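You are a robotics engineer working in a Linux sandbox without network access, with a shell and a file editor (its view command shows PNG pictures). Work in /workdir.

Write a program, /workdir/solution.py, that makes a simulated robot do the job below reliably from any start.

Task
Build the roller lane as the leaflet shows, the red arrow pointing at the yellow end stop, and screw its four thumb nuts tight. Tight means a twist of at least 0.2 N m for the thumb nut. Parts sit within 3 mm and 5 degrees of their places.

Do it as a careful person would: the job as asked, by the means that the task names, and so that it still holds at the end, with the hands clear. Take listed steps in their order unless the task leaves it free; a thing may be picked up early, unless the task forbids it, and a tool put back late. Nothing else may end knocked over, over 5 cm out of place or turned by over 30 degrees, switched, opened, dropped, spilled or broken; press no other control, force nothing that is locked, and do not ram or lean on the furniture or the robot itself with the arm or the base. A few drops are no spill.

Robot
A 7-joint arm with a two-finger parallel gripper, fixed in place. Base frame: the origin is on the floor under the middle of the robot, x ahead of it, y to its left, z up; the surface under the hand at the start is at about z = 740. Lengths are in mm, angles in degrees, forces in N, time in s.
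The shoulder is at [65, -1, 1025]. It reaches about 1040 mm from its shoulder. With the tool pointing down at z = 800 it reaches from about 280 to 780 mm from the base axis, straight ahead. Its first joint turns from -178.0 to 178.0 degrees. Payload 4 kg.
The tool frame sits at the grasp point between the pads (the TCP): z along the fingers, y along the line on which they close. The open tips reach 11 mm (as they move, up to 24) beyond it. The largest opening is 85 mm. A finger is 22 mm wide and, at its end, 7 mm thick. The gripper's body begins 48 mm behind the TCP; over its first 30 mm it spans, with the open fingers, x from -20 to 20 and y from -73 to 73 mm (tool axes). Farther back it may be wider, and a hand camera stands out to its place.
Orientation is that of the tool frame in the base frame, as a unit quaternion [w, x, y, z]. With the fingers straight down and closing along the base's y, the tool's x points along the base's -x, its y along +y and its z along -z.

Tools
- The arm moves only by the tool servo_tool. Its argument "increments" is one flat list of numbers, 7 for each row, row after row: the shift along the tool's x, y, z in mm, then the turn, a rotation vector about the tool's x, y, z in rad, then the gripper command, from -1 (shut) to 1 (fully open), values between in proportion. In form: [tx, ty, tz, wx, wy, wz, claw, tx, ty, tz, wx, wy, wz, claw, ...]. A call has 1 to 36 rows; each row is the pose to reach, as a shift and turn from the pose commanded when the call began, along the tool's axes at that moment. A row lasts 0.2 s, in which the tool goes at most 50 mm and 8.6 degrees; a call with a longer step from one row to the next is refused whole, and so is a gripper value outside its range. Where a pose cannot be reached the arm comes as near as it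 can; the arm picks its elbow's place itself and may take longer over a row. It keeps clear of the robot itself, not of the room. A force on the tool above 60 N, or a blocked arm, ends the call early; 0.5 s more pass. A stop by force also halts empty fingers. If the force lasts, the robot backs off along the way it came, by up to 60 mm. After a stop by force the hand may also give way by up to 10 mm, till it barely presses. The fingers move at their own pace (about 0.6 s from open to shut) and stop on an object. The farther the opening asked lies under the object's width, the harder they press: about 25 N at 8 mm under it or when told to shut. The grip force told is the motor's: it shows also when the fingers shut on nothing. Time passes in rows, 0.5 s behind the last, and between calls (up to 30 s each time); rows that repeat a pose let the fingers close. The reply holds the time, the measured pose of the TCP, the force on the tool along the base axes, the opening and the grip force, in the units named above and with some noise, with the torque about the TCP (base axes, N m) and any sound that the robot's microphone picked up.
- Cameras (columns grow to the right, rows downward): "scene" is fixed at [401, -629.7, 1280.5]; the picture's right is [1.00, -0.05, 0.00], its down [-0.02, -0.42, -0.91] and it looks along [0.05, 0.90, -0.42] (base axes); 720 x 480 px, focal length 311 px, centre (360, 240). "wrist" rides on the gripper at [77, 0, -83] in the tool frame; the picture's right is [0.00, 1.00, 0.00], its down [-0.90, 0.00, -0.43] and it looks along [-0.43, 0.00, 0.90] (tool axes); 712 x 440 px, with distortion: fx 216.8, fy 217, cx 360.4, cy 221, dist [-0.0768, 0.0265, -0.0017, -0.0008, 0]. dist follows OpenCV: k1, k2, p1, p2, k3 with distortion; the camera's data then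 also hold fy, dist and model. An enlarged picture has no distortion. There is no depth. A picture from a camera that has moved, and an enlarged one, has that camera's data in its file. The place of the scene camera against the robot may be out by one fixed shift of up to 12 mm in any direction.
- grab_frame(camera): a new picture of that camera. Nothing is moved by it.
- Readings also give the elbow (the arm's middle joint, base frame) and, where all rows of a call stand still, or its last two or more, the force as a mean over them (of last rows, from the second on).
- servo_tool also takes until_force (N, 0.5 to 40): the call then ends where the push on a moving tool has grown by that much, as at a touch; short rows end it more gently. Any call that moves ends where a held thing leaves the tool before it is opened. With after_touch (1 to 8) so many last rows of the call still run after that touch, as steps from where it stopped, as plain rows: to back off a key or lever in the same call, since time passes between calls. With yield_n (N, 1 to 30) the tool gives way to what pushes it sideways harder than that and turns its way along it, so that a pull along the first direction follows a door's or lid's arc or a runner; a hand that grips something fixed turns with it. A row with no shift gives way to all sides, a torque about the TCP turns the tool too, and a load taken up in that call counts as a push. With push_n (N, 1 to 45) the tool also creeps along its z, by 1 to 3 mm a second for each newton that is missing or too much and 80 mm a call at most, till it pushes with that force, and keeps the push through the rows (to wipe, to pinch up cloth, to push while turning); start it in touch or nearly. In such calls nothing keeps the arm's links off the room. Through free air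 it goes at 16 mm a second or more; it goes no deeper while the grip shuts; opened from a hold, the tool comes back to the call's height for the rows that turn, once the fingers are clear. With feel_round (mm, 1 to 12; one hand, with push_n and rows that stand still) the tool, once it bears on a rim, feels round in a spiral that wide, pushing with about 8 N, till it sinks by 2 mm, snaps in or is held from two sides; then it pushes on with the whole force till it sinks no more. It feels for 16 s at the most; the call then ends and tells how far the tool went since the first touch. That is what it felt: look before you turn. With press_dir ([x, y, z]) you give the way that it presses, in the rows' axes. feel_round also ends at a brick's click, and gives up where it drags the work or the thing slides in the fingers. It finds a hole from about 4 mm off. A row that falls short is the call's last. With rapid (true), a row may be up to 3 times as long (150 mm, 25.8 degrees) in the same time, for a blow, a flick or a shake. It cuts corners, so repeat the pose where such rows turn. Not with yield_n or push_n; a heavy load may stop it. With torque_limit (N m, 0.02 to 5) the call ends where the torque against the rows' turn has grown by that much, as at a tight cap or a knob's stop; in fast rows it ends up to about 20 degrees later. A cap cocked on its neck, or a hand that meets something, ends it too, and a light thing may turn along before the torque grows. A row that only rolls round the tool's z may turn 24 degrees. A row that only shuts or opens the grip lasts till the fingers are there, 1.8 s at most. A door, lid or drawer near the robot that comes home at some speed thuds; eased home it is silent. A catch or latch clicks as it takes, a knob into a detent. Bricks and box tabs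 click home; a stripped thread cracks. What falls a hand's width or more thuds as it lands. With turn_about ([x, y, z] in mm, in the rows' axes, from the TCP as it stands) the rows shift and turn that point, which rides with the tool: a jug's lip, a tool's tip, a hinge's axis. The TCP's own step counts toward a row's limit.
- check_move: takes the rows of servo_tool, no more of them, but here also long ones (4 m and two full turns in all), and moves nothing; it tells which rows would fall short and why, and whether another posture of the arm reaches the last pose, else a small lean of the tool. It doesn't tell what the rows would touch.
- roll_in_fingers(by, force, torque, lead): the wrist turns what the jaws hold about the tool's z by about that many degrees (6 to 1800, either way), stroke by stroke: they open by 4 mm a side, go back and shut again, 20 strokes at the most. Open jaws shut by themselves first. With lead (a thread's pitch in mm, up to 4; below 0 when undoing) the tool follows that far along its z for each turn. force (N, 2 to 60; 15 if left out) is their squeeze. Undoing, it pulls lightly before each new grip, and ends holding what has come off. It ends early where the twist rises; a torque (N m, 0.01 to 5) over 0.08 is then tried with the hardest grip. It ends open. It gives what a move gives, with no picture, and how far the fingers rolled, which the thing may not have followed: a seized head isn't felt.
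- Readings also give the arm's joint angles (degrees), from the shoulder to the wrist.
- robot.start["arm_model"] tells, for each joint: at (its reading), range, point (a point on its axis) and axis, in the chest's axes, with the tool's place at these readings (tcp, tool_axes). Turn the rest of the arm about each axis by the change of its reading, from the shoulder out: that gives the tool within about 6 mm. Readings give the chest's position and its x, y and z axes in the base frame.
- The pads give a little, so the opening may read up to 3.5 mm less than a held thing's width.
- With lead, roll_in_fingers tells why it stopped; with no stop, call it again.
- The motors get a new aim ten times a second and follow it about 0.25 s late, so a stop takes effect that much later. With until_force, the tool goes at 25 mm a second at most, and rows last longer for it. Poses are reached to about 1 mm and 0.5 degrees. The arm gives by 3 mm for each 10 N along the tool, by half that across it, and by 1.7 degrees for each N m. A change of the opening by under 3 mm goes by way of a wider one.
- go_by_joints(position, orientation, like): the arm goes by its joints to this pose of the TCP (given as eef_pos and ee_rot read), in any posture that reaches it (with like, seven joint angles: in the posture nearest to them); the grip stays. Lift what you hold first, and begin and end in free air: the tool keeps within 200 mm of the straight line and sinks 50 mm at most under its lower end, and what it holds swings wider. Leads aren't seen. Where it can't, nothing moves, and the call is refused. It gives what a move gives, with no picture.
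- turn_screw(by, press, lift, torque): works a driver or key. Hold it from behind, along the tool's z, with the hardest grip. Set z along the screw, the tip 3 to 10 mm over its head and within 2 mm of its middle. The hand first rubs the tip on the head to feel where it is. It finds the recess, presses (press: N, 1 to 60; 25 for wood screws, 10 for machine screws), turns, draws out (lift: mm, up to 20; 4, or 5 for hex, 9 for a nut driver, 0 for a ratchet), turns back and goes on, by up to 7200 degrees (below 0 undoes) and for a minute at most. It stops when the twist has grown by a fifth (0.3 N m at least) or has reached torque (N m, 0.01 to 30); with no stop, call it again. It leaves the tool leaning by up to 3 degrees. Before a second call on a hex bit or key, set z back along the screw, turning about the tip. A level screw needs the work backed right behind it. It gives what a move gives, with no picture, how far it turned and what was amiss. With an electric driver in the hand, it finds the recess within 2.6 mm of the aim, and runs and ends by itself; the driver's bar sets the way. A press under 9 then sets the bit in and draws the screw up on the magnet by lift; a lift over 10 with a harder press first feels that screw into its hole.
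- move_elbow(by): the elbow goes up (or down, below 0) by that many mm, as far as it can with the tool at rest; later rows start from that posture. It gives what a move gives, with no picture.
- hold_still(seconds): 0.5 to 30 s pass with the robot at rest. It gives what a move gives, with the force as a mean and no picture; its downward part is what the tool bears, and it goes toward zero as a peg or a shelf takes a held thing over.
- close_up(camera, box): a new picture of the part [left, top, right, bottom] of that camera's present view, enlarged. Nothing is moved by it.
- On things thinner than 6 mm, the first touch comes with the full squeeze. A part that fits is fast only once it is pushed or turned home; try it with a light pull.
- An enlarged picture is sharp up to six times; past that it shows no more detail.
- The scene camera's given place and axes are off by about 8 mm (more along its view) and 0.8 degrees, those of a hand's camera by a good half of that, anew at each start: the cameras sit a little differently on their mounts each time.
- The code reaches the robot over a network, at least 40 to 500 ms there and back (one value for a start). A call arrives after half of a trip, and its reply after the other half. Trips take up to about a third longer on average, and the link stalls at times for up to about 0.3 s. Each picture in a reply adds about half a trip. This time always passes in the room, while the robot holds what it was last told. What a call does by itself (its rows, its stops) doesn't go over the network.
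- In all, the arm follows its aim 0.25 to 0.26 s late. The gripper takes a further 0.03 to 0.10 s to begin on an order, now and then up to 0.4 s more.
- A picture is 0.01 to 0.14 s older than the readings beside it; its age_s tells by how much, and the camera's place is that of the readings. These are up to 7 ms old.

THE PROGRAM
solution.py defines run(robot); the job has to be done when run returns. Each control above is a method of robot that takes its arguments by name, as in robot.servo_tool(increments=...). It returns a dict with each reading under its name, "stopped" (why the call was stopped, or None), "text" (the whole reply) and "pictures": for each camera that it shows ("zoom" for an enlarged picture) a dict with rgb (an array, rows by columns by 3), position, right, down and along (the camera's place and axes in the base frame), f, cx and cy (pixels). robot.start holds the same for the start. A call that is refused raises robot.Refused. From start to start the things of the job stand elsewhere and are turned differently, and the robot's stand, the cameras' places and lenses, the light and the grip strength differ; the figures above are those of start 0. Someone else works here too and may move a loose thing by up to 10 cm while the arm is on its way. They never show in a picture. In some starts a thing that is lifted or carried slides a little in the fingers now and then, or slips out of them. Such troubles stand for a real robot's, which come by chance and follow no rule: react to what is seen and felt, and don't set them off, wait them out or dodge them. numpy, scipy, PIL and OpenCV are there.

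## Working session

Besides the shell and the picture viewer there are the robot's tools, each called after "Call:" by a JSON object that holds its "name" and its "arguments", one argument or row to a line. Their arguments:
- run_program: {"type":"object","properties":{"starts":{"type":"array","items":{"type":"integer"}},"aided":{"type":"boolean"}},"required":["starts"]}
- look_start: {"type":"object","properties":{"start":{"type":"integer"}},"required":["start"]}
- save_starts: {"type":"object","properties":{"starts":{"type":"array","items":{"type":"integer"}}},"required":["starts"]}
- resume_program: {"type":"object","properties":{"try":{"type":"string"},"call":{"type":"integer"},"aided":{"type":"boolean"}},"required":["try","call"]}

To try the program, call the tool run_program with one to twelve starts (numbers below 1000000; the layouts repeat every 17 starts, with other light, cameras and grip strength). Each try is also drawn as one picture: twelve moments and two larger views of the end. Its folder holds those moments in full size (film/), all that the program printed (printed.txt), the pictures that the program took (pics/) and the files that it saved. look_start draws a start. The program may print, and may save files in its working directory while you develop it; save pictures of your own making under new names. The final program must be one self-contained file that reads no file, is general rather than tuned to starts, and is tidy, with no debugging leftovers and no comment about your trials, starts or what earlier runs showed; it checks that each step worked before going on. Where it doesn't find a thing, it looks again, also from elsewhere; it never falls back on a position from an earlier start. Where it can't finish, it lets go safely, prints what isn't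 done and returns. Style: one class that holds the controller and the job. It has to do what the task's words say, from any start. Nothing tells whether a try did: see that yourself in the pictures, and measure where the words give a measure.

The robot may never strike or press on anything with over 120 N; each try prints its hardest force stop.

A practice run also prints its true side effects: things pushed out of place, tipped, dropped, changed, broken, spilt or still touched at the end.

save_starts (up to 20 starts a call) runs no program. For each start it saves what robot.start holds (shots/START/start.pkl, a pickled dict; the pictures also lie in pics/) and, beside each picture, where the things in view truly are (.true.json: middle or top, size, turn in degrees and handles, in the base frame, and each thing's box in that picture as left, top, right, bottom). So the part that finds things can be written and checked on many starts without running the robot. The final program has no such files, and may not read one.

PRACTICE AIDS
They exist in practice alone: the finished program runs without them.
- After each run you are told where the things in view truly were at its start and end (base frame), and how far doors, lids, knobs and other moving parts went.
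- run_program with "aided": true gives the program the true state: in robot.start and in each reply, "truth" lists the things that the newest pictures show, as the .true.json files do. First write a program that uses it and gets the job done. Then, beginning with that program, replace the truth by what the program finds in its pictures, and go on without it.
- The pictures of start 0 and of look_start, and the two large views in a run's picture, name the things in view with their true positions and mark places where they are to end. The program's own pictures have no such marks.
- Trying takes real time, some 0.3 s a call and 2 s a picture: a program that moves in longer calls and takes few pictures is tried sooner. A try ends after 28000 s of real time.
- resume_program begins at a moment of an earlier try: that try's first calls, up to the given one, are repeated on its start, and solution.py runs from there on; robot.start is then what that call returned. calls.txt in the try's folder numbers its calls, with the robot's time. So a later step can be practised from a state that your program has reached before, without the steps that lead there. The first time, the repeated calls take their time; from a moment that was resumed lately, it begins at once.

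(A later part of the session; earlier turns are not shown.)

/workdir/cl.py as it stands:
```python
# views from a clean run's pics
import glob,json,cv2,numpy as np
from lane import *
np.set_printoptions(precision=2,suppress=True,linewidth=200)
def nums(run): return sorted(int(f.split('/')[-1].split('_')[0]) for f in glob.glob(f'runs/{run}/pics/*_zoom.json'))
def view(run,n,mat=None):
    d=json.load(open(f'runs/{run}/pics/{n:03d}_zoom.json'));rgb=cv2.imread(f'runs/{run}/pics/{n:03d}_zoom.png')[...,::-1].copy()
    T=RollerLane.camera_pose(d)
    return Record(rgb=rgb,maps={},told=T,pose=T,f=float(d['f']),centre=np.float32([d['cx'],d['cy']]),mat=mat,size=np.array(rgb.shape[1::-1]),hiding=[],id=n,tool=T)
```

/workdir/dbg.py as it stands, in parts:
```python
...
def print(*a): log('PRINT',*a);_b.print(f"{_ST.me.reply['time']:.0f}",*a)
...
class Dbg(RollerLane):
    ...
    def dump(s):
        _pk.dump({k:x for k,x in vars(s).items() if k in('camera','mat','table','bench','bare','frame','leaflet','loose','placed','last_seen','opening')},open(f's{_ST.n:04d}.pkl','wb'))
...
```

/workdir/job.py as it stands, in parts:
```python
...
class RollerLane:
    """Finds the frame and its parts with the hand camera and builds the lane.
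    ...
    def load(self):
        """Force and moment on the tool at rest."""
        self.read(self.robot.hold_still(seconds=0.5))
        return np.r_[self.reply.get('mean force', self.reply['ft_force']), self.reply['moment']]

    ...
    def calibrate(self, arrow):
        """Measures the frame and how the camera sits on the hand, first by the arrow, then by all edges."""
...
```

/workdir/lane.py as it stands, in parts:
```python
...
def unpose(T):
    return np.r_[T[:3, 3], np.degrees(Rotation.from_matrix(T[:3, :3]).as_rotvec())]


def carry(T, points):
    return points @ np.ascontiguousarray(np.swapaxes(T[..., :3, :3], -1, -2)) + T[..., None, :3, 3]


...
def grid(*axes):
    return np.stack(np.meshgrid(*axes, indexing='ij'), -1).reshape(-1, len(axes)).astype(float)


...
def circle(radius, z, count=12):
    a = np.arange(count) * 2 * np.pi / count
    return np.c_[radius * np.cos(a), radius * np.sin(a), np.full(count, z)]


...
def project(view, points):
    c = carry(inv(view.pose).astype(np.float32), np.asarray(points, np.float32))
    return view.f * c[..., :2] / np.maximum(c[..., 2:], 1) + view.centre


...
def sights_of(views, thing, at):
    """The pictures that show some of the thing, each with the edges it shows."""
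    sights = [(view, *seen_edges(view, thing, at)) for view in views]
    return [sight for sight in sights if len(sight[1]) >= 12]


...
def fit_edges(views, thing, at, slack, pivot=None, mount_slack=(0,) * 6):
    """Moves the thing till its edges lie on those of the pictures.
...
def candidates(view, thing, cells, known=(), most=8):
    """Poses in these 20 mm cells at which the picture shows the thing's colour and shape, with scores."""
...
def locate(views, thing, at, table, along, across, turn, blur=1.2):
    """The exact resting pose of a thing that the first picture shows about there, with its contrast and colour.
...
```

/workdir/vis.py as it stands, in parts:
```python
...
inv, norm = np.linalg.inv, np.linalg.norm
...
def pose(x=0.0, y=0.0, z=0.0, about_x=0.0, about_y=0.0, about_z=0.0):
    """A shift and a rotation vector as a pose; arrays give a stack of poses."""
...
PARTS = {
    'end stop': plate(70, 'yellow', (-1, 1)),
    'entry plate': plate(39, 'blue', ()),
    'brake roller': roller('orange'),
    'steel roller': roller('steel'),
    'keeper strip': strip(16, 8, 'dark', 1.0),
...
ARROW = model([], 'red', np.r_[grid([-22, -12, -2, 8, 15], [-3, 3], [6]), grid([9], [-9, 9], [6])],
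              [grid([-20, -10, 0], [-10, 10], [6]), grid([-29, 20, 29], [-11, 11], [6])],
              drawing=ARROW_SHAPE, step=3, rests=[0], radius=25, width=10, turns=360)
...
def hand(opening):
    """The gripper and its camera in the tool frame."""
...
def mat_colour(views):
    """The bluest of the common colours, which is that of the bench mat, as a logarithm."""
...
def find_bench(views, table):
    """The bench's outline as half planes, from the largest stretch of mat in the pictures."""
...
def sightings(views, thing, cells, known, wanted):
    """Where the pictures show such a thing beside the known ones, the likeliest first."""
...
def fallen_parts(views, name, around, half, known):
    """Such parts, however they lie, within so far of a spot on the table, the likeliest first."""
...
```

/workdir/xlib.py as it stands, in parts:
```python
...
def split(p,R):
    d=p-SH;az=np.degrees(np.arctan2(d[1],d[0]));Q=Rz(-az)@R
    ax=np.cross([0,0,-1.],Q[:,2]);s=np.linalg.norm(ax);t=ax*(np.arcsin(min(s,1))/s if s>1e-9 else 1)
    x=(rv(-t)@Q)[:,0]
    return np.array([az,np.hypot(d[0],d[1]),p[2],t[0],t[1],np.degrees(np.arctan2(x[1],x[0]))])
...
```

```bash
cd /workdir; cat reg.py | head -60; grep -n "^def locate" -A45 vis.py; grep -n "^def fit_edges" -A55 vis.py; grep -n "^def overlaps" -A20 vis.py job.py; cat runs/034_start180/printed.txt | tail -40; tail -30 runs/034_start180/calls.txt
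```

```text
import sys,pickle,re,ast
from cl import *
import vt
class R: start=pickle.load(open('/workdir/shots/6/start.pkl','rb'));Refused=KeyError
def clean(run,s):
    R.start=pickle.load(open(f'/workdir/shots/{s}/start.pkl','rb'));me=RollerLane(R);N=nums(run);V=[view(run,n) for n in N[:24]]
    for v in V:v.tool=v.told@inv(me.camera.mount);v.hiding=[(hand(85),v.tool)]
    for k in range(0,18,3):V[k+1].tool=V[k+2].tool=V[k].tool
    S=V[:18];me.mat=mat_colour(S)
    for v in V:v.mat=me.mat
    me.bench=find_bench(S[::3],740);me.frame_views=lambda *a:V[18:]
    print(me.calibrate(sightings(S,ARROW,me.cells(),[],1)[0].at),unpose(me.frame));me.take_stock(S)
    print(unpose(me.leaflet),{n:[a[:2,3].round().tolist() for a in me.loose[n]] for n in('spacer','steel roller','keeper strip')},[len(x) for x in me.loose.values()])
def dev(r):
    me=RollerLane(R);I=vt.ids(r);k=[i for i in range(1,len(I)-1) if I[i]-I[i-1]>=2 and I[i+1]-I[i]>=2][0]
    V=[vt.lv(r,n) for n in I[:k]];L=vt.lv(r,I[k+6]);me.camera.fix,me.camera.shift,me.frame,me.table,me.mat=L.fix,L.shift,L.frame,L.table,L.mat
    for v in V:v.mat=L.mat
    me.bench=find_bench(V[::3],740);me.take_stock(V)
    line=[l for l in open(f'runs/{r}/log.txt') if ' parts ' in l][0];old=ast.literal_eval(line[line.index('{'):]);d=[]
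    for n in PARTS:
        new=[a[:2,3] for a in me.loose[n]];o=old.get(n[:3],[])
        d+=[f'-{n}{p}' for p in o if all(norm(q-p)>12 for q in new)]+[f'+{n}{q.round()}' for q in new if all(norm(q-p)>12 for p in o)]
    print(r,round(float(np.exp(L.mat[1]))),sum(map(len,me.loose.values())),'leaflet %.0f'%norm((me.leaflet-L.leaflet)[:2,3]),d,flush=True)
for a in sys.argv[1:]:
    clean('030_start162',162) if a=='162' else dev(a)
654:def locate(views, thing, at, table, along, across, turn, blur=1.2):
655-    """The exact resting pose of a thing that the first picture shows about there, with its contrast and colour.
656-
657-    A long thing is sought so many mm along and across itself and so many degrees round.
658-    """
659-    step, long = 1.5 * blur, bool(thing.radius)
660-    offsets = grid(span(along if long else across, step), span(across, step), [0], [0], [0],
661-                   span(turn * long, 60 * step / max(thing.radius, 1)))
662-    found = []
663-    for rest in thing.rests:
664-        start = level(at_height(views[0], at, table + rest))
665-        for guess in search_edges(views, thing, start @ pose(about_x=-thing.lean), offsets, start, blur, 2):
666-            fit, contrast, _ = fit_edges(views, thing, guess, [2, 2, 0, 0, 0, long], level(guess))
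667-            found.append(verdict(views, thing, fit, contrast, resting=True))
668-    return max(found, key=lambda f: f.score)
669-
670-
671-def hidden(camera, thing, at, things):
672-    """The share of the thing that those others hide from a camera at that pose."""
673-    points = carry(at, thing.inside)[:, None]
674-    rays = points + np.linspace(0, 0.9, 56)[:, None] * (camera[:3, 3] - points)
675-    return (gap_to(things, rays, 3.0).min(1) < 2).mean()
676-
677-
678-def in_sight(view, thing, at):
679-    pixels = project(view, carry(at, thing.inside))
680-    return ((pixels > 0) & (pixels < view.size)).all() and hidden(view.pose, thing, at, view.hiding) < 0.3
681-
682-
683-def witnesses(view, views, thing, at):
684-    """Cut-outs of the thing from this picture and from the two sharpest that were taken elsewhere."""
685-    chosen = [view]
686-    for other in sorted(views, key=lambda v: norm(v.pose[:3, 3] - at[:3, 3]) ** 1.5 / v.f):
687-        if len(chosen) < 3 and all(other.tool is not v.tool for v in chosen) and in_sight(other, thing, at):
688-            chosen.append(other)
689-    return [cut_out(v, carry(at, corners_of(thing, 20 + thing.radius / 2))) for v in chosen]
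690-
691-
692-def sightings(views, thing, cells, known, wanted):
693-    """Where the pictures show such a thing beside the known ones, the likeliest first."""
694-    guesses = []
695-    for view in views:
696-        guesses += [(colour, at, view) for colour, at in candidates(view, thing, cells, known)
697-                    if colour > 0.3 and in_sight(view, thing, at)]
698-        view.maps.clear()
699-    tried, found = [], []
554:def fit_edges(views, thing, at, slack, pivot=None, mount_slack=(0,) * 6):
555-    """Moves the thing till its edges lie on those of the pictures.
556-
557-    slack says how far it may be off along and about the pivot's axes, mount_slack the same of the camera.
558-    Returns its pose, the mean contrast on its edges and the camera's correction.
559-    """
560-    pivot = at if pivot is None else pivot
561-    lever, slack = inv(pivot) @ at, np.r_[slack, mount_slack].astype(float)
562-    free, offset = np.flatnonzero(slack), np.zeros(12)
563-    sights = sights_of(views, thing, at)
564-    if not sights:
565-        return at, 0.0, np.eye(4)
566-    nudges, taps = np.vstack([np.zeros(12), 0.1 * np.eye(12)[free]]), np.linspace(-2.5, 2.5, 17)
567-    for width in np.geomspace(1.3, 0.35, 24):
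568-        places, mounts = (pose(*part.T) for part in np.hsplit(offset + nudges, 2))
569-        stiffness = np.diag(0.5 / slack[free] ** 2)
570-        pull, contrast = -stiffness @ offset[free], []
571-        for view, points, normals, scale in sights:
572-            seen_as = view.pose @ inv(view.pose @ mounts) @ pivot @ places @ lever
573-            pixels = project(view, carry(seen_as, points))
574-            slope = ((pixels[1:] - pixels[0]) * normals).sum(-1).T / 0.1 / scale
575-            steps = taps * max(width, 1 / scale)
576-            probes = pixels[0][:, None] + steps[:, None] * scale * normals[:, None]
577-            strength = edge_strength(view, probes, normals[:, None], 0.2 * scale)
578-            weight = strength ** 4 / (1.3 - strength) ** 2 * np.exp(-taps ** 2 / 2)
579-            miss = weight @ steps / (weight.sum(1) + 1e-9)
580-            trust = (strength * np.exp(-taps ** 2 / 4)).max(1) ** 2
581-            stiffness += (slope.T * trust) @ slope
582-            pull += slope.T @ (trust * miss)
583-            contrast.append(strength[:, 5:12].max(1))
584-        offset[free] += np.linalg.solve(stiffness, pull)
585-    return pivot @ pose(*offset[:6]) @ lever, float(np.concatenate(contrast).mean()), pose(*offset[6:])
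586-
587-
588-def silhouette(view, things):
589-    """1 where the picture shows one of the things, else 0."""
590-    mask = np.zeros(view.size[::-1], np.float32)
591-    for thing, at in things:
592-        for pixels in project(view, carry(at, corners_of(thing, 0))).reshape(-1, 8, 2):
593-            cv2.fillConvexPoly(mask, cv2.convexHull(pixels.clip(-9999, 9999).astype(np.int32)), 1)
594-    return mask
595-
596-
597-def candidates(view, thing, cells, known=(), most=8):
598-    """Poses in these 20 mm cells at which the picture shows the thing's colour and shape, with scores."""
599-    step = 4 if thing.radius > 30 else 2.5
600-    image = colour_map(view, thing.colour) * (1 - silhouette(view, known))
601-    spots = (cells[:, None] + grid(*[np.arange(-10, 10, step)] * 2, thing.rests[:1])).reshape(-1, 3)
602-    core = thing.inside[np.argsort(norm(thing.inside[:, :2], axis=1))[:4]]
603-    spots = spots[sum(lookup(image, project(view, spots + point)) for point in core) > 1.2]
604-    if not len(spots):
605-        return []
606-    turn = np.clip(np.degrees(14 / max(thing.radius, 1)), 4, 15)
607-    turns = np.arange(0, thing.turns, turn)
608-    scores = np.array([colour_score(view, thing, pose(*spots.T, 0, 0, angle)) for angle in turns])
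609-    best, angles = scores.max(0), turns[scores.argmax(0)]
vis.py:630:def overlaps(thing, at, things):
vis.py-631-    """Whether much of the thing at that pose would lie inside one of those others."""
vis.py-632-    return (gap_to(things, carry(at, thing.inside * (0.6, 0.5, 1))) < 3).mean() > 0.4
vis.py-633-
vis.py-634-
vis.py-635-def covers(thing, at, points):
vis.py-636-    """Whether another such thing at these points would overlap the one at that pose."""
vis.py-637-    q = carry(inv(at), points)
vis.py-638-    return np.hypot(np.maximum(abs(q[..., 0]) - 1.5 * thing.radius, 0), q[..., 1]) < 16
vis.py-639-
vis.py-640-
vis.py-641-def at_height(view, at, z):
vis.py-642-    """The pose moved along the camera's line of sight to that height."""
vis.py-643-    eye, at = view.pose[:3, 3], at.copy()
vis.py-644-    at[:3, 3] = eye + (at[:3, 3] - eye) * (z - eye[2]) / (at[2, 3] - eye[2])
vis.py-645-    return at
vis.py-646-
vis.py-647-
vis.py-648-def verdict(views, thing, at, contrast, resting):
vis.py-649-    """How well the pictures bear out a thing at that pose."""
vis.py-650-    colour = float(np.mean([colour_score(view, thing, at) for view in views]))
the steel roller is not where it was seen
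the steel roller is not where it was seen
the steel roller is not where it was seen
the steel roller is not where it was seen
the steel roller is not where it was seen
the steel roller is not where it was seen
the steel roller is not where it was seen
the steel roller is not where it was seen
the steel roller is not where it was seen
the steel roller is not where it was seen
the steel roller is not where it was seen
the steel roller is not where it was seen
the steel roller is not where it was seen
the steel roller is not where it was seen
the steel roller is not where it was seen
the steel roller is not where it was seen
the steel roller is not where it was seen
the steel roller is not where it was seen
the steel roller is not where it was seen
the steel roller is not where it was seen
the steel roller is not where it was seen
the steel roller is not where it was seen
the steel roller is not where it was seen
the steel roller is not where it was seen
the steel roller is not where it was seen
Not done: a steel roller could not be found or fitted, which leaves out: steel roller, keeper strip, keeper strip, spacer, spacer, spacer, spacer, guide rail, guide rail, thumb nut, thumb nut, thumb nut, thumb nut.
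704 1717.8 s servo_tool
705 1720.5 s go_by_joints
706 1725.3 s servo_tool
707 1725.8 s close_up
708 1727.7 s servo_tool
709 1729.7 s servo_tool
710 1731.2 s hold_still
711 1731.7 s close_up
712 1736.0 s servo_tool
713 1737.5 s hold_still
714 1738.0 s close_up
715 1745.0 s servo_tool
716 1746.5 s hold_still
717 1747.0 s close_up
718 1756.3 s servo_tool
719 1757.7 s hold_still
720 1758.2 s close_up
721 1762.5 s servo_tool
722 1764.0 s hold_still
723 1764.5 s close_up
724 1771.5 s servo_tool
725 1773.0 s hold_still
726 1773.5 s close_up
727 1779.6 s servo_tool
728 1780.1 s close_up
729 1781.9 s servo_tool
730 1783.3 s servo_tool
731 1785.0 s servo_tool
732 1786.4 s servo_tool
733 1789.6 s servo_tool
```

```bash
cd /workdir; cat mk.sh; cat lane.py | head -5; ls runs/034_start180 runs/034_start180/pics | head -30; grep -n "def study" -A50 job.py; grep -n "def look_at" -A30 job.py; grep -n "def fixtures" -A12 job.py; grep -n "def picture\|def photo\|def shoot\|def look(" -A25 job.py
```

```text
#!/bin/sh
cd /workdir; cat vis.py job.py > lane.py
if [ "$1" = clean ]; then cp lane.py solution.py; else cat lane.py dbg.py > solution.py; fi
python -m pyflakes lane.py 2>/dev/null; python -c "import ast;ast.parse(open('solution.py').read())"
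"""Builds the roller lane. Lengths are in mm, angles in degrees, poses are 4 x 4 matrices."""
from itertools import product
from types import SimpleNamespace as Record

import cv2
runs/034_start180:
calls.txt
film
film.png
pics
printed.txt
solution.py

runs/034_start180/pics:
000_scene.json
000_scene.png
000_wrist.json
000_wrist.png
005_zoom.json
005_zoom.png
006_zoom.json
006_zoom.png
007_zoom.json
007_zoom.png
010_zoom.json
010_zoom.png
011_zoom.json
011_zoom.png
012_zoom.json
012_zoom.png
015_zoom.json
015_zoom.png
016_zoom.json
016_zoom.png
017_zoom.json
499:    def study(self, name, spot, half):
500-        """Looks from three sides for parts of this kind within so far of the spot, however they may lie."""
501-        self.straighten_arm()
502-        around, wide, self.opening = np.r_[spot, self.table], min(half + 20 + PARTS[name].radius, 190), 85.0
503-        views = self.views_of(pose(*around), around + grid([-wide, wide], [-wide, wide], [0, 50]),
504-                              [(0, 10, 170), (-100, 10, 170), (100, 10, 170)])
505-        near = (abs(grid(span(1200, 10), span(1200, 10)) - spot) < 0.6 * wide).all(1)
506-        self.bare = self.bare & ~near.reshape(self.bare.shape) | bare_mat(views, self.table)
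507-        for view in views:
508-            view.hiding += self.fixtures()
509-        known = self.things() + [(PARTS[other], self.frame @ place) for other, place in self.placed]
510-        return fallen_parts(views, name, around, half, known)
511-
512-    def search(self, name):
513-        """Looks for one more such part, first where the last was seen, and makes it ready to be picked."""
514-        spots = sorted(self.cells(220, 80)[:, :2], key=lambda spot: norm(spot - self.last_seen))
515-        for spot in [self.last_seen] + spots + [spot + 110 for spot in spots]:
516-            if self.patience > 0 and off_bench(self.bench, spot) < 80 and norm(spot - SHOULDER[:2]) < WORK_RADIUS:
517-                try:
518-                    if any(self.rescue(name, seen.at[:2, 3]) for seen in self.study(name, spot, 160)[:2]):
519-                        return
520-                except self.troubles as trouble:
521-                    self.recover(trouble)
522-
523-    def rescue(self, name, spot):
524-        """Gets the part at the spot to lie the right way up on the bench, and tells whether it does.
525-
526-        A part without room to be turned over is first moved to a clear spot, if the fingers can get at it.
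527-        """
528-        self.last_seen, half, most = spot, 20, 25
529-        for attempt in range(12):
530-            found = self.study(name, self.last_seen, half) if self.patience > 0 else []
531-            if not found and (half == 160 or not attempt):
532-                return False
533-            if not found or half == 160:
534-                self.last_seen, half = (found[0].at[:2, 3], 20) if found else (self.last_seen, 160)
535-                continue
536-            seen, self.last_seen, half = found[0], found[0].at[:2, 3], 60
537-            if seen.resting and seen.thing is PARTS[name]:
538-                self.loose[name].append(seen.at)
539-                return True
540-            try:
541-                if not self.turn_over(name, seen, most):
542-                    if not self.move_clear(name, seen):
543-                        return False
544-                    most = 80
545-            except self.troubles as trouble:
546-                self.recover(trouble)
547-        return False
548-
549-    def turn_over(self, name, seen, most):
174:    def look_at(self, thing, at, margin):
175-        return self.look(carry(at, corners_of(thing, margin)))
176-
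177-    def correct(self, views):
178-        for view in views:
179-            view.pose = pose(*-self.camera.shift) @ view.told @ self.camera.fix
180-
181-    def pictures_from(self, stand):
182-        """A wide picture and two enlarged ones from that pose."""
183-        self.opening = 85.0
184-        self.travel(stand)
185-        return [self.look(box=box) for box in ((0, 0, 1, 1), (0.25, 0, 0.75, 0.5), (0.25, 0.36, 0.75, 0.86))]
186-
187-    def ease(self, T):
188-        """A cost for looking from this pose, which grows near the arm's limits and the leaflet."""
189-        return strain(T) + max(40 - gap_to(self.leaflets(), carry(T, self.body())).min(), 0)
190-
191-    def stand_over(self, spot, turn):
192-        """A pose with the camera right above the spot."""
193-        stands = []
194-        for height in (170, 240, 310):
195-            T = attitude(heading(spot - SHOULDER[:2]) + 180 + turn, 15)
196-            T[:3, 3] = np.r_[spot - (T @ self.camera.mount)[:2, 3], self.table + height]
197-            stands.append(T)
198-        return min(stands, key=lambda T: self.ease(T) + abs(T[2, 3] - self.table - 240) / 20)
199-
200-    def cells(self, pitch=20, margin=30):
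201-        """Spots all over the bench."""
202-        spots = grid(span(1200, pitch), span(1200, pitch), [self.table])
203-        return spots[off_bench(self.bench, spots) < margin]
204-
81:    def fixtures(self):
82-        lane = [] if self.frame is None else [(assembly(self.placed), self.frame)]
83-        return lane + self.leaflets()
84-
85-    def leaflets(self):
86-        return [] if self.leaflet is None else [(LEAFLET, self.leaflet @ LEAN)]
87-
88-    def body(self):
89-        """Points on the hand and on what it holds, in the tool frame."""
90-        points = skin(hand(self.opening), 12)
91-        if self.held:
92-            points = np.vstack([points, carry(self.held.at, skin(self.held.thing, 12))])
93-        return points
153:    def look(self, points=None, box=(0, 0, 1, 1)):
154-        """A picture of that share of the hand camera's view, or just wide enough for the points."""
155-        size = self.camera.size
156-        middle, zoom = size * np.add(box[:2], box[2:]) / 2, box[2] - box[0]
157-        if points is not None:
158-            eye = Record(pose=self.tool @ self.camera.mount @ self.camera.fix, f=self.camera.f,
159-                         centre=self.camera.centre)
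160-            pixels = np.clip(project(eye, points), 0, size)
161-            middle = (pixels.min(0) + pixels.max(0)) / 2
162-            zoom = np.clip(1.1 * (np.ptp(pixels, axis=0) / size).max(), 0.2, 1)
163-        corner = np.clip(middle - zoom * size / 2, 0, size * (1 - zoom))
164-        box = np.round(np.r_[corner, corner + zoom * size]).astype(int).tolist()
165-        picture = self.robot.close_up(camera='wrist', box=box)['pictures']['zoom']
166-        view = Record(rgb=picture['rgb'], maps={}, told=self.camera_pose(picture), f=float(picture['f']),
167-                      tool=self.tool, centre=np.float32([picture['cx'], picture['cy']]), mat=self.mat,
168-                      size=np.array(picture['rgb'].shape[1::-1]), hiding=[(hand(self.width), self.tool)])
169-        if self.held:
170-            view.hiding.append((self.held.thing, self.tool @ self.held.at))
171-        self.correct([view])
172-        return view
173-
174-    def look_at(self, thing, at, margin):
175-        return self.look(carry(at, corners_of(thing, margin)))
176-
177-    def correct(self, views):
178-        for view in views:
--
181:    def pictures_from(self, stand):
182-        """A wide picture and two enlarged ones from that pose."""
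183-        self.opening = 85.0
184-        self.travel(stand)
185-        return [self.look(box=box) for box in ((0, 0, 1, 1), (0.25, 0, 0.75, 0.5), (0.25, 0.36, 0.75, 0.86))]
186-
187-    def ease(self, T):
188-        """A cost for looking from this pose, which grows near the arm's limits and the leaflet."""
189-        return strain(T) + max(40 - gap_to(self.leaflets(), carry(T, self.body())).min(), 0)
190-
191-    def stand_over(self, spot, turn):
192-        """A pose with the camera right above the spot."""
193-        stands = []
194-        for height in (170, 240, 310):
195-            T = attitude(heading(spot - SHOULDER[:2]) + 180 + turn, 15)
196-            T[:3, 3] = np.r_[spot - (T @ self.camera.mount)[:2, 3], self.table + height]
197-            stands.append(T)
198-        return min(stands, key=lambda T: self.ease(T) + abs(T[2, 3] - self.table - 240) / 20)
199-
200-    def cells(self, pitch=20, margin=30):
201-        """Spots all over the bench."""
202-        spots = grid(span(1200, pitch), span(1200, pitch), [self.table])
203-        return spots[off_bench(self.bench, spots) < margin]
204-
205-    def survey(self, first):
206-        """Pictures of the whole bench: from round the robot as far as it reaches, then along its near edge."""
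```

```bash
cd /workdir; cat > d180.py <<'E'
import pickle,sys
from cl import *
run='034_start180'
calls=[l.split() for l in open(f'runs/{run}/calls.txt')]
N=nums(run)
print(len(N),N[-40:])
V=[view(run,n) for n in N[:18]]
mat=mat_colour(V)
th=PARTS['steel roller']
print(th.rests,th.radius)
for n in N[-45:]:
    v=view(run,n,mat);print(n,v.pose[:3,3].round(),round(v.f),end=' | ')
E
time python d180.py; sed -n 648,653p vis.py; grep -n "^def colour_score" -A16 vis.py; grep -n "^def edge_strength" -A16 vis.py; grep -n "^def fallen_parts" -A40 vis.py; grep -n "def calibrate" -A30 job.py; sed -n 699,722p vis.py
```

```text
231 [666, 669, 672, 675, 679, 682, 685, 690, 693, 696, 698, 702, 705, 709, 712, 715, 718, 720, 724, 727, 730, 733, 736, 739, 742, 744, 748, 751, 754, 757, 760, 763, 767, 771, 774, 778, 781, 784, 787, 789]
[20, 14] 85
651 [ 665. -242. 1006.] 280 | 653 [ 762. -386.  978.] 386 | 657 [ 755. -356. 1006.] 212 | 660 [ 610. -350. 1006.] 207 | 663 [ 666. -242. 1006.] 207 | 666 [ 756. -356. 1006.] 248 | 669 [ 610. -349. 1005.] 245 | 672 [ 665. -243. 1006.] 279 | 675 [ 762. -387.  978.] 384 | 679 [ 756. -355. 1007.] 211 | 682 [ 611. -351. 1005.] 207 | 685 [ 667. -242. 1005.] 207 | 690 [ 756. -355. 1006.] 248 | 693 [ 610. -349. 1006.] 247 | 696 [ 666. -241. 1006.] 280 | 698 [ 762. -387.  977.] 385 | 702 [ 756. -356. 1006.] 212 | 705 [ 610. -350. 1006.] 207 | 709 [ 665. -243. 1006.] 207 | 712 [ 756. -356. 1005.] 248 | 715 [ 610. -349. 1006.] 246 | 718 [ 666. -242. 1005.] 278 | 720 [ 762. -386.  979.] 388 | 724 [ 756. -355. 1006.] 212 | 727 [ 611. -351. 1006.] 207 | 730 [ 666. -242. 1006.] 207 | 733 [ 755. -357. 1006.] 248 | 736 [ 610. -349. 1006.] 246 | 739 [ 665. -242. 1005.] 279 | 742 [ 763. -386.  978.] 389 | 744 [ 762. -386.  913.] 329 | 748 [ 755. -356. 1006.] 212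 | 751 [ 610. -349. 1006.] 207 | 754 [ 665. -243. 1006.] 207 | 757 [ 756. -355. 1005.] 248 | 760 [ 611. -350. 1006.] 246 | 763 [ 665. -242. 1006.] 281 | 767 [ 763. -386.  977.] 384 | 771 [ 756. -356. 1006.] 212 | 774 [ 610. -350. 1005.] 207 | 778 [ 665. -242. 1006.] 207 | 781 [ 756. -355. 1006.] 248 | 784 [ 611. -351. 1006.] 246 | 787 [ 665. -242. 1006.] 280 | 789 [ 762. -387.  978.] 389 | def verdict(views, thing, at, contrast, resting):
    """How well the pictures bear out a thing at that pose."""
    colour = float(np.mean([colour_score(view, thing, at) for view in views]))
    return Record(thing=thing, at=at, contrast=contrast, colour=colour, score=contrast + 0.15 * colour, resting=resting)


483:def colour_score(view, thing, poses):
484-    """How much of the thing's colour lies on it and not around it, for each pose."""
485-    around = np.array([colour_share(view, thing.colour, poses, points) for points in thing.around])
486-    return colour_share(view, thing.colour, poses, thing.inside) - (around.max(0) + around.mean(0)) / 2
487-
488-
489-def edge_strength(view, pixels, normals, blur):
490-    """The contrast across edges with these normals, from 0 to 1."""
491-    blur = 2 ** max(-0.5, round(2 * np.log2(blur)) / 2)
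492-    if blur not in view.maps:
493-        rgb = view.rgb.astype(np.float32)
494-        smooth = cv2.GaussianBlur(rgb, (0, 0), blur)
495-        gain = np.float32(2.5 * max(blur, 1.5) / 8) / (cv2.GaussianBlur(rgb, (0, 0), 4 * blur + 4) + 25)
496-        gx, gy = gain * cv2.Sobel(smooth, -1, 1, 0), gain * cv2.Sobel(smooth, -1, 0, 1)
497-        view.maps[blur] = np.dstack([(gx * gx).mean(2), (gx * gy).mean(2), (gy * gy).mean(2)])
498-    xx, xy, yy = np.moveaxis(lookup(view.maps[blur], pixels), -1, 0)
499-    nx, ny = normals[..., 0], normals[..., 1]
489:def edge_strength(view, pixels, normals, blur):
490-    """The contrast across edges with these normals, from 0 to 1."""
491-    blur = 2 ** max(-0.5, round(2 * np.log2(blur)) / 2)
492-    if blur not in view.maps:
493-        rgb = view.rgb.astype(np.float32)
494-        smooth = cv2.GaussianBlur(rgb, (0, 0), blur)
495-        gain = np.float32(2.5 * max(blur, 1.5) / 8) / (cv2.GaussianBlur(rgb, (0, 0), 4 * blur + 4) + 25)
496-        gx, gy = gain * cv2.Sobel(smooth, -1, 1, 0), gain * cv2.Sobel(smooth, -1, 0, 1)
497-        view.maps[blur] = np.dstack([(gx * gx).mean(2), (gx * gy).mean(2), (gy * gy).mean(2)])
498-    xx, xy, yy = np.moveaxis(lookup(view.maps[blur], pixels), -1, 0)
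499-    nx, ny = normals[..., 0], normals[..., 1]
500-    across = np.clip(nx * nx * xx + 2 * nx * ny * xy + ny * ny * yy, 0, xx + yy)
501-    contrast = np.maximum(np.sqrt(across) - np.sqrt(xx + yy - across), 0)
502-    return contrast / (contrast + 0.12)
503-
504-
505-def seen_edges(view, thing, at):
782:def fallen_parts(views, name, around, half, known):
783-    """Such parts, however they lie, within so far of a spot on the table, the likeliest first."""
784-    alike = [(thing, at) for thing, at in known if thing is PARTS[name]]
785-    found, sure = [], []
786-    for lie in LIES[name]:
787-        for at in hunches(views[0], lie, around, half, alike, 12 if lie.colour == 'steel' else 5):
788-            found += readings(views, lie, at, around[2])
789-    for seen in sorted(found, key=lambda seen: -seen.score - 0.05 * seen.resting):
790-        if seen.score > 0.58 and possible(seen, known + [(other.thing, other.at) for other in sure], around[2]):
791-            sure.append(seen)
792-    return sure
260:    def calibrate(self, arrow):
261-        """Measures the frame and how the camera sits on the hand, first by the arrow, then by all edges."""
262-        views = self.frame_views(arrow, [(90, -20, 160), (90, 25, 195), (0, 0, 180), (0, 22, 160),
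263-                                         (-90, 25, 195), (-90, -20, 160)])
264-        told = np.concatenate([view.told[:3, 3] - view.tool[:3, 3] for view in views])
265-        mixing = np.vstack([np.c_[view.tool[:3, :3], np.eye(3)] for view in views])
266-        self.camera.shift = np.linalg.lstsq(mixing, told, rcond=None)[0][3:]
267-        self.correct(views)
268-        cells = carry(arrow, grid(span(20, 20), span(20, 20), [0]))
269-        guesses = [guess for view in views for guess in candidates(view, ARROW, cells, most=1)]
270-        arrow = max(guesses, key=lambda guess: guess[0], default=(0, arrow))[1]
271-        corners, near, seen = np.array(ARROW_SHAPE), arrow @ pose(*grid(span(20, 1), span(20, 1), [0]).T), []
272-        for view in views:
273-            score = colour_score(view, ARROW, near)
274-            at = near[score > score.max() - 0.02].mean(0)
275-            at, contrast, _ = fit_edges([view], ARROW, at, [3, 3, 5, 0, 0, 3])
276-            if contrast > 0.55:
277-                seen.append((view, project(view, carry(at, corners))))
278-        if len(seen) < len(views) - 2:
279-            return False
280-
281-        def misses(x):
282-            self.camera.fix = pose(*x[:6])
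283-            self.correct(views)
284-            points = carry(arrow @ pose(*x[6:9], about_z=x[9]), corners)
285-            pixels = [(project(view, points) - found).ravel() for view, found in seen]
286-            return np.concatenate(pixels + [x[:3] / 10, x[3:6] / 2])
287-
288-        x = np.zeros(10)
289-        for _ in range(4):
290-            slope = np.array([misses(x + d) - misses(x - d) for d in 0.1 * np.eye(10)]).T / 0.2
    tried, found = [], []
    for colour, at, view in sorted(guesses, key=lambda guess: -guess[0]):
        if sum(seen.score > 0.95 for seen in found) >= wanted:
            break
        if sum(weight * covers(thing, other, at[None, :3, 3])[0] for other, weight in tried) < 3:
            seen = locate(witnesses(view, views, thing, at), thing, at, cells[0, 2], 40, 6, 4, 1.6)
            seen.score += 0.3 * colour
            tried.append((at, 1 + 2 * (seen.score > 0.9)))
            rivals = [other for other in found if covers(thing, other.at, seen.at[None, :3, 3])[0]]
            if all(seen.score > other.score for other in rivals):
                found = [other for other in found if not any(other is rival for rival in rivals)] + [seen]
    return sorted(found, key=lambda seen: -seen.score)


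def likeness(views, thing, at, poses, blur):
    """How well the thing's edges and colour fit the pictures, for each of these poses near the given one."""
    colour = np.mean([colour_score(view, thing, poses) for view in views], 0)
    return edge_score(sights_of(views, thing, at), poses, blur, 60) + 0.3 * colour


def hunches(view, thing, around, half, known, most=8):
    """Rough poses, up to so far from a spot on the table, where the picture may show the thing at some height."""
    step, eye = 4 if thing.radius > 30 else 2.5, view.pose[:3, 3]
    spots = around + grid(span(half, step), span(half, step), [thing.rests[-1], thing.rests[-1] + 40])
real	0m0.972s
user	0m1.051s
sys	0m0.072s
```

```bash
cd /workdir; head -30 runs/034_start180/printed.txt | sort | uniq -c; grep -n "def run\b\|def build" -A50 job.py | tail -80; grep -n "patience" job.py; sed -n 1,20p runs/034_start180/calls.txt | head -3; awk '{print $1,$2,$4}' runs/034_start180/calls.txt | sed -n 150,300p | tr '\n' ';'
```

```text
      1 Not done: a steel roller could not be found or fitted, which leaves out: steel roller, keeper strip, keeper strip, spacer, spacer, spacer, spacer, guide rail, guide rail, thumb nut, thumb nut, thumb nut, thumb nut.
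     25 the steel roller is not where it was seen
824:    def build(self):
825-        try:
826-            self.get_bearings()
827-            for name, places in STEPS:
828-                if name in ('keeper strip', 'spacer', 'thumb nut'):
829-                    self.measure_frame()
830-                for place in places:
831-                    self.fit(name, place)
832-                    self.placed.append((name, place))
833-        except self.troubles as trouble:
834-            self.flaws.append(f'{trouble}, which leaves out: {", ".join(self.to_do())}')
835-        self.withdraw()
836-        print(f'Not done: {"; ".join(self.flaws)}.' if self.flaws else 'The lane is built and its four nuts are tight.')
837-
838-    def withdraw(self):
839-        """Takes the empty hand up and away from the work."""
840-        try:
841-            self.free_hand()
842-            self.grip(max(self.opening, self.width + 8))
843-            self.rise()
844-            self.travel(from_polar(to_polar(self.aim)[0], 400, 1000, 0, 0, 0))
845-        except self.troubles as trouble:
846-            print(trouble)
847-
848-
849:def run(robot):
850-    RollerLane(robot).build()
8:    A step that does not work out raises RuntimeError and is tried again while patience lasts.
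12:        self.robot, self.troubles, self.patience = robot, (RuntimeError, ValueError, robot.Refused), 25
516:            if self.patience > 0 and off_bench(self.bench, spot) < 80 and norm(spot - SHOULDER[:2]) < WORK_RADIUS:
530:            found = self.study(name, self.last_seen, half) if self.patience > 0 else []
567:            self.patience -= 1
791:        self.patience -= 1
810:        first = self.patience
811:        while self.patience > 0:
814:                if not self.loose[name] or missing and self.patience < first:
1 1.2 s servo_tool
2 9.4 s go_by_joints
3 11.4 s servo_tool
150 311.6 hold_still;151 314.8 servo_tool;152 316.3 hold_still;153 318.3 servo_tool;154 320.1 servo_tool;155 321.9 servo_tool;156 323.5 servo_tool;157 324.0 close_up;158 328.2 servo_tool;159 328.6 close_up;160 331.0 servo_tool;161 331.5 close_up;162 333.5 servo_tool;163 335.9 servo_tool;164 337.5 servo_tool;165 339.5 servo_tool;166 343.9 servo_tool;167 344.4 close_up;168 346.1 servo_tool;169 346.6 close_up;170 348.4 servo_tool;171 349.8 servo_tool;172 351.2 servo_tool;173 352.8 hold_still;174 356.0 servo_tool;175 357.4 hold_still;176 359.5 servo_tool;177 361.3 servo_tool;178 363.1 servo_tool;179 364.7 servo_tool;180 365.2 close_up;181 368.9 servo_tool;182 369.5 close_up;183 371.9 servo_tool;184 372.4 close_up;185 374.4 servo_tool;186 375.8 servo_tool;187 378.2 servo_tool;188 379.9 servo_tool;189 381.8 servo_tool;190 386.1 servo_tool;191 386.6 close_up;192 388.3 servo_tool;193 388.9 close_up;194 390.7 servo_tool;195 392.3 hold_still;196 395.5 servo_tool;197 397.0 hold_still;198 399.5 servo_tool;199 401.3 servo_tool;200 403.1 servo_tool;201 404.7 servo_tool;202 405.2 close_up;203 409.0 servo_tool;204 409.5 close_up;205 411.5 servo_tool;206 413.5 servo_tool;207 415.0 hold_still;208 415.5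 close_up;209 419.9 servo_tool;210 421.4 hold_still;211 422.0 close_up;212 429.1 servo_tool;213 430.5 hold_still;214 431.1 close_up;215 441.4 servo_tool;216 443.0 hold_still;217 443.5 close_up;218 447.9 servo_tool;219 449.3 hold_still;220 449.8 close_up;221 456.9 servo_tool;222 458.4 hold_still;223 458.9 close_up;224 464.9 servo_tool;225 465.5 close_up;226 467.3 servo_tool;227 469.4 servo_tool;228 470.9 hold_still;229 471.4 close_up;230 475.6 servo_tool;231 477.1 hold_still;232 477.6 close_up;233 484.8 servo_tool;234 486.2 hold_still;235 486.7 close_up;236 496.3 servo_tool;237 497.8 hold_still;238 498.2 close_up;239 502.7 servo_tool;240 504.3 hold_still;241 504.8 close_up;242 511.9 servo_tool;243 513.4 hold_still;244 513.9 close_up;245 516.7 servo_tool;246 519.4 go_by_joints;247 524.3 servo_tool;248 524.8 close_up;249 526.7 servo_tool;250 528.7 servo_tool;251 530.2 hold_still;252 530.7 close_up;253 535.2 servo_tool;254 536.6 hold_still;255 537.1 close_up;256 544.5 servo_tool;257 546.0 hold_still;258 546.6 close_up;259 556.9 servo_tool;260 558.4 hold_still;261 558.9 close_up;262 563.2 servo_tool;263 564.7 hold_still;264 565.1 close_up;265 572.2 servo_tool;266 573.8 hold_still;267 574.2 close_up;268 580.5 servo_tool;269 581.0 close_up;270 582.9 servo_tool;271 585.1 servo_tool;272 586.5 hold_still;273 587.0 close_up;274 591.3 servo_tool;275 592.8 hold_still;276 593.3 close_up;277 600.4 servo_tool;278 601.9 hold_still;279 602.4 close_up;280 613.3 servo_tool;281 614.8 hold_still;282 615.3 close_up;283 619.8 servo_tool;284 621.3 hold_still;285 621.7 close_up;286 628.8 servo_tool;287 630.3 hold_still;288 630.8 close_up;289 636.8 servo_tool;290 637.4 close_up;291 639.2 servo_tool;292 641.3 servo_tool;293 642.7 hold_still;294 643.2 close_up;295 647.5 servo_tool;296 649.0 hold_still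;297 649.5 close_up;298 656.6 servo_tool;299 658.0 hold_still;300 658.5 close_up;
```

```bash
cd /workdir; cat > d180.py <<'E'
import pickle,sys,time
from cl import *
run='034_start180'
class R: start=pickle.load(open('/workdir/shots/6/start.pkl','rb'));Refused=KeyError
me=RollerLane(R);N=nums(run)
V=[view(run,n) for n in N[:36]]
for n,v in zip(N,V):print(n,v.pose[:3,3].round(),round(v.f),end=' | ')
print()
mat=mat_colour(V[:18]);print(mat)
th=PARTS['steel roller']
tab=740.
def t(n,xy,angs):
    v=view(run,n,mat)
    best=None
    for a in angs:
        f=locate([v],th,pose(*xy,tab+14,0,0,a),tab,40,9,7)
        if best is None or f.score>best.score:best=f
    c=fit_edges([v],th,best.at,[1,1,0,0,0,0])[1]
    print(n,unpose(best.at),'contrast %.2f %.2f colour %.2f'%(best.contrast,c,best.colour))
    return v,best
v=view(run,767,mat)
cells=grid(np.arange(660,800,20),np.arange(-420,-260,20),[tab])
c=candidates(v,th,cells);print([(round(float(s),2),unpose(a)) for s,a in c])
a=c[0][1]
for n in (653,675,742,744,767,789):
    v,b=t(n,a[:2,3],[unpose(a)[5]])
v,b=t(767,a[:2,3],[unpose(a)[5]])
im=cv2.resize(v.rgb,None,fx=2,fy=2)
for _,pts,_,_ in sights_of([v],th,b.at):
    for p in project(v,carry(b.at,pts)):cv2.circle(im,tuple((2*p).astype(int).tolist()),1,(255,0,0),-1)
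cv2.imwrite('/tmp/d.png',im[...,::-1])
E
time python d180.py
```

```text
5 [ 469.  108. 1147.] 207 | 6 [ 469.  108. 1147.] 412 | 7 [ 469.  108. 1147.] 408 | 10 [ 332.  324. 1147.] 207 | 11 [ 332.  324. 1147.] 412 | 12 [ 332.  324. 1147.] 408 | 15 [ 457. -146. 1147.] 207 | 16 [ 457. -146. 1147.] 412 | 17 [ 457. -146. 1147.] 408 | 19 [ 305. -347. 1146.] 207 | 21 [ 305. -347. 1146.] 412 | 22 [ 305. -347. 1146.] 408 | 25 [ 319. -160. 1081.] 207 | 26 [ 319. -160. 1081.] 412 | 27 [ 319. -160. 1081.] 408 | 30 [ 320.  160. 1082.] 207 | 31 [ 320.  160. 1082.] 412 | 32 [ 320.  160. 1082.] 408 | 36 [525.  47. 953.] 207 | 40 [ 517.  -17. 1044.] 229 | 44 [ 590.  -60. 1004.] 296 | 47 [ 554.  -58. 1007.] 282 | 51 [ 509.  -86. 1044.] 230 | 55 [ 502. -153.  953.] 207 | 61 [ 644.  441. 1007.] 394 | 63 [644. 439. 942.] 346 | 71 [ 554. -219.  968.] 207 | 73 [ 549. -222.  950.] 261 | 86 [ 550. -221. 1015.] 447 | 89 [ 382. -649.  976.] 363 | 91 [ 382. -650.  910.] 317 | 98 [546. 114. 936.] 207 | 101 [545. 114. 919.] 241 | 111 [546. 116. 984.] 414 | 114 [ 389. -455.  970.] 371 | 116 [ 393. -455.  905.] 328 | 
[4.48 4.61 4.72]
[(0.98, array([ 727.38, -333.08,  760.  ,    0.  ,    0.  ,  126.37])), (0.24, array([ 682.46, -302.1 ,  760.  ,    0.  ,    0.  ,  159.81])), (0.24, array([ 754.81, -396.94,  760.  ,    0.  ,    0.  ,   95.35]))]
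653 [ 729.32 -341.17  754.      0.      0.    126.36] contrast 0.45 0.45 colour 0.95
675 [ 731.38 -340.09  760.      0.      0.    128.06] contrast 0.50 0.50 colour 0.97
742 [ 731.16 -339.84  760.      0.      0.    128.01] contrast 0.48 0.48 colour 0.97
744 [ 729.18 -336.54  754.      0.      0.    128.01] contrast 0.47 0.47 colour 0.97
767 [ 729.43 -341.32  754.      0.      0.    126.49] contrast 0.43 0.43 colour 0.98
789 [ 731.2  -339.97  760.      0.      0.    128.1 ] contrast 0.48 0.48 colour 0.99
767 [ 729.43 -341.32  754.      0.      0.    126.49] contrast 0.43 0.43 colour 0.98
real	0m2.663s
user	0m2.558s
sys	0m0.209s
```

View /tmp/d.png

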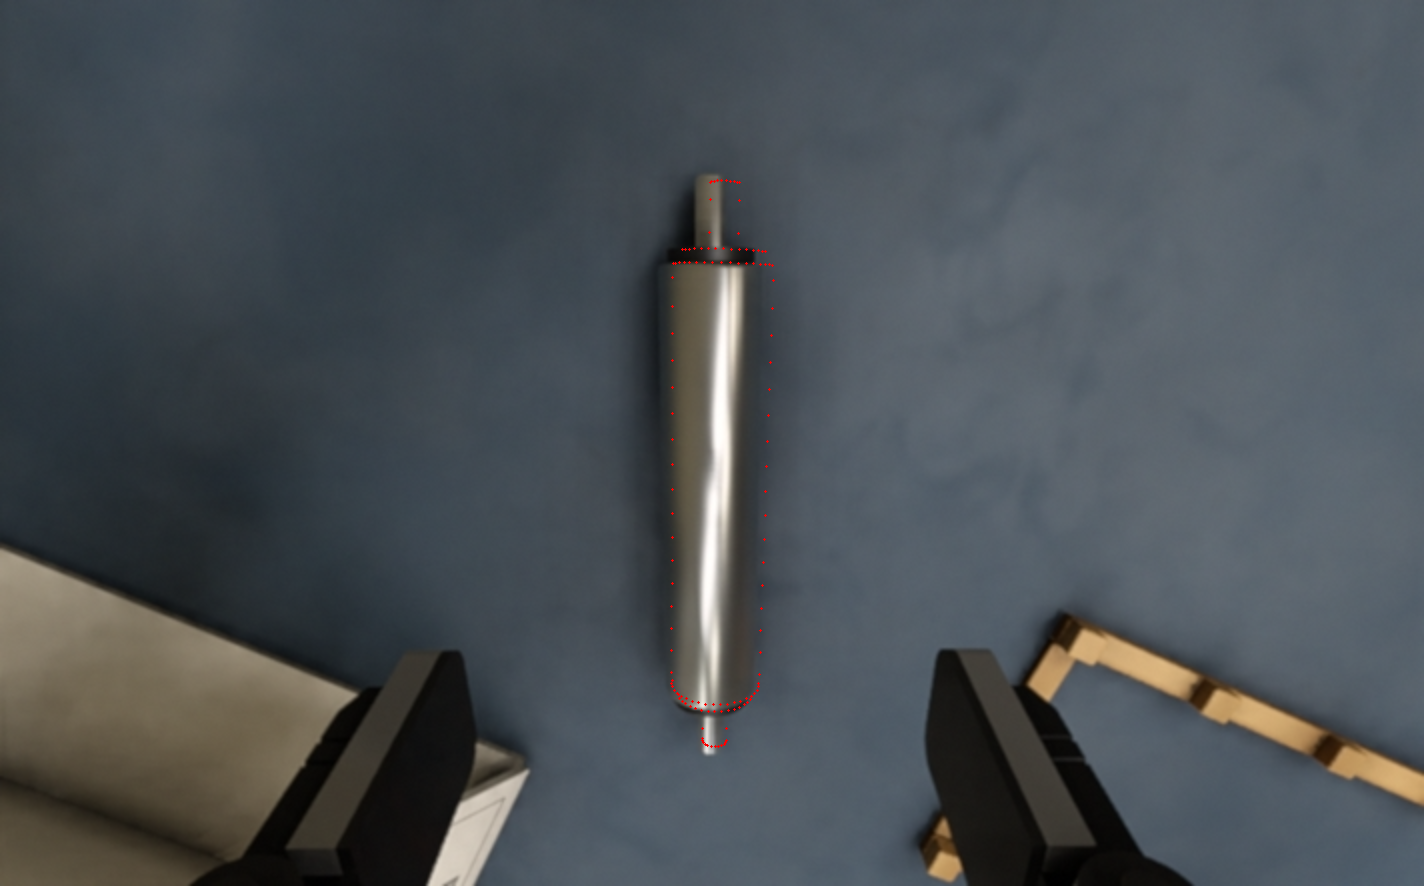

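```bash
cd /workdir; cat > d180.py <<'E'
import pickle,sys,time
from cl import *
run='034_start180'
class R: start=pickle.load(open('/workdir/shots/6/start.pkl','rb'));Refused=KeyError
me=RollerLane(R);N=nums(run);V=[view(run,n) for n in N[:24]]
for v in V:v.tool=v.told@inv(me.camera.mount);v.hiding=[(hand(85),v.tool)]
for k in range(0,18,3):V[k+1].tool=V[k+2].tool=V[k].tool
S=V[:18];me.mat=mat_colour(S)
for v in V:v.mat=me.mat
me.bench=find_bench(S[::3],740);me.frame_views=lambda *a:V[18:]
print(me.calibrate(sightings(S,ARROW,me.cells(),[],1)[0].at),unpose(me.frame),me.table,unpose(me.camera.fix),me.camera.shift)
pickle.dump((me.mat,me.table,me.camera.fix,me.camera.shift,me.frame),open('/tmp/c180.pkl','wb'))
E
time python d180.py
cat > d180b.py <<'E'
import pickle,sys,time
from cl import *
run='034_start180'
mat,tab,fix,shift,frame=pickle.load(open('/tmp/c180.pkl','rb'))
th=PARTS['steel roller']
def V(n):
    v=view(run,n,mat);v.pose=pose(*-shift)@v.told@fix;v.tool=n;return v
three=[V(n) for n in (757,760,763)]
fp=fallen_parts(three,'steel roller',np.r_[728,-341,tab],20,[])
for f in fp:print('study',unpose(f.at),round(f.contrast,2),round(f.colour,2),f.resting)
at=fp[0].at;ims=[]
def draw(v,a):
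    im=cv2.resize(v.rgb,None,fx=2,fy=2)
    for _,pts,_,_ in sights_of([v],th,a):
        for p in project(v,carry(a,pts)):cv2.circle(im,tuple((2*p).astype(int).tolist()),1,(255,0,0),-1)
    return im[:,560:860]
for n in (653,675,698,720,742,767,789):
    v=V(n);f=locate([v],th,at,tab,40,9,7);c=fit_edges([v],th,f.at,[1,1,0,0,0,0])[1]
    print(n,unpose(f.at),'%.2f %.2f colour %.2f'%(f.contrast,c,f.colour))
    if n==742:
        ims.append(draw(v,f.at))
        w=V(744);g=locate([v,w],th,f.at,tab,8,4,2);c=fit_edges([w],th,g.at,[1,1,0,0,0,0])[1]
        print(744,unpose(g.at),'%.2f %.2f colour %.2f'%(g.contrast,c,g.colour));ims.append(draw(w,g.at))
    if n in(767,789):ims.append(draw(v,f.at))
cv2.imwrite('/tmp/d.png',np.hstack(ims)[...,::-1])
E
time python d180b.py; grep -n "steel\|roller" vis.py | head -30
```

```text
True [470.21 -53.64 740.54   0.     0.   -89.22] 740.5437572996467 [ 2.68 -1.98  5.78 -0.5   0.49  0.1 ] [ 0.  0. -0.]
study [ 727.71 -341.63  754.54    0.      0.    127.41] 0.55 1.0 True
653 [ 725.29 -342.93  754.54    0.      0.    129.63] 0.45 0.45 colour 0.93
675 [ 727.02 -341.52  754.54    0.      0.    128.03] 0.51 0.51 colour 0.98
698 [ 724.74 -343.09  754.54    0.      0.    126.64] 0.43 0.43 colour 0.95
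720 [ 729.61 -339.19  754.54    0.      0.    130.54] 0.45 0.45 colour 0.80
742 [ 726.73 -341.39  754.54    0.      0.    128.07] 0.50 0.50 colour 0.97
744 [ 726.73 -341.5   754.54    0.      0.    128.19] 0.48 0.46 colour 0.98
767 [ 725.34 -343.03  754.54    0.      0.    129.64] 0.45 0.45 colour 0.94
789 [ 724.55 -343.06  754.54    0.      0.    126.7 ] 0.43 0.42 colour 0.97
1:"""Builds the roller lane. Lengths are in mm, angles in degrees, poses are 4 x 4 matrices."""
169:def roller(colour):
172:                 form='roller')
218:    'brake roller': roller('orange'),
219:    'steel roller': roller('steel'),
226:GREYS = ('steel', 'dark', 'white')
260:    ('brake roller', [pose(x, 0, 32, about_z=90) for x in (-23, 115)]),
261:    ('steel roller', [pose(x, 0, 32, about_z=90) for x in (-115, -69, 23, 69)]),
444:            'steel': lambda: grey(-0.6, 3),
744:    may_lean = thing.form not in ('roller', 'lying')
787:        for at in hunches(views[0], lie, around, half, alike, 12 if lie.colour == 'steel' else 5):
real	0m5.384s
user	0m6.508s
sys	0m0.056s

real	0m3.137s
user	0m3.144s
sys	0m0.184s
```

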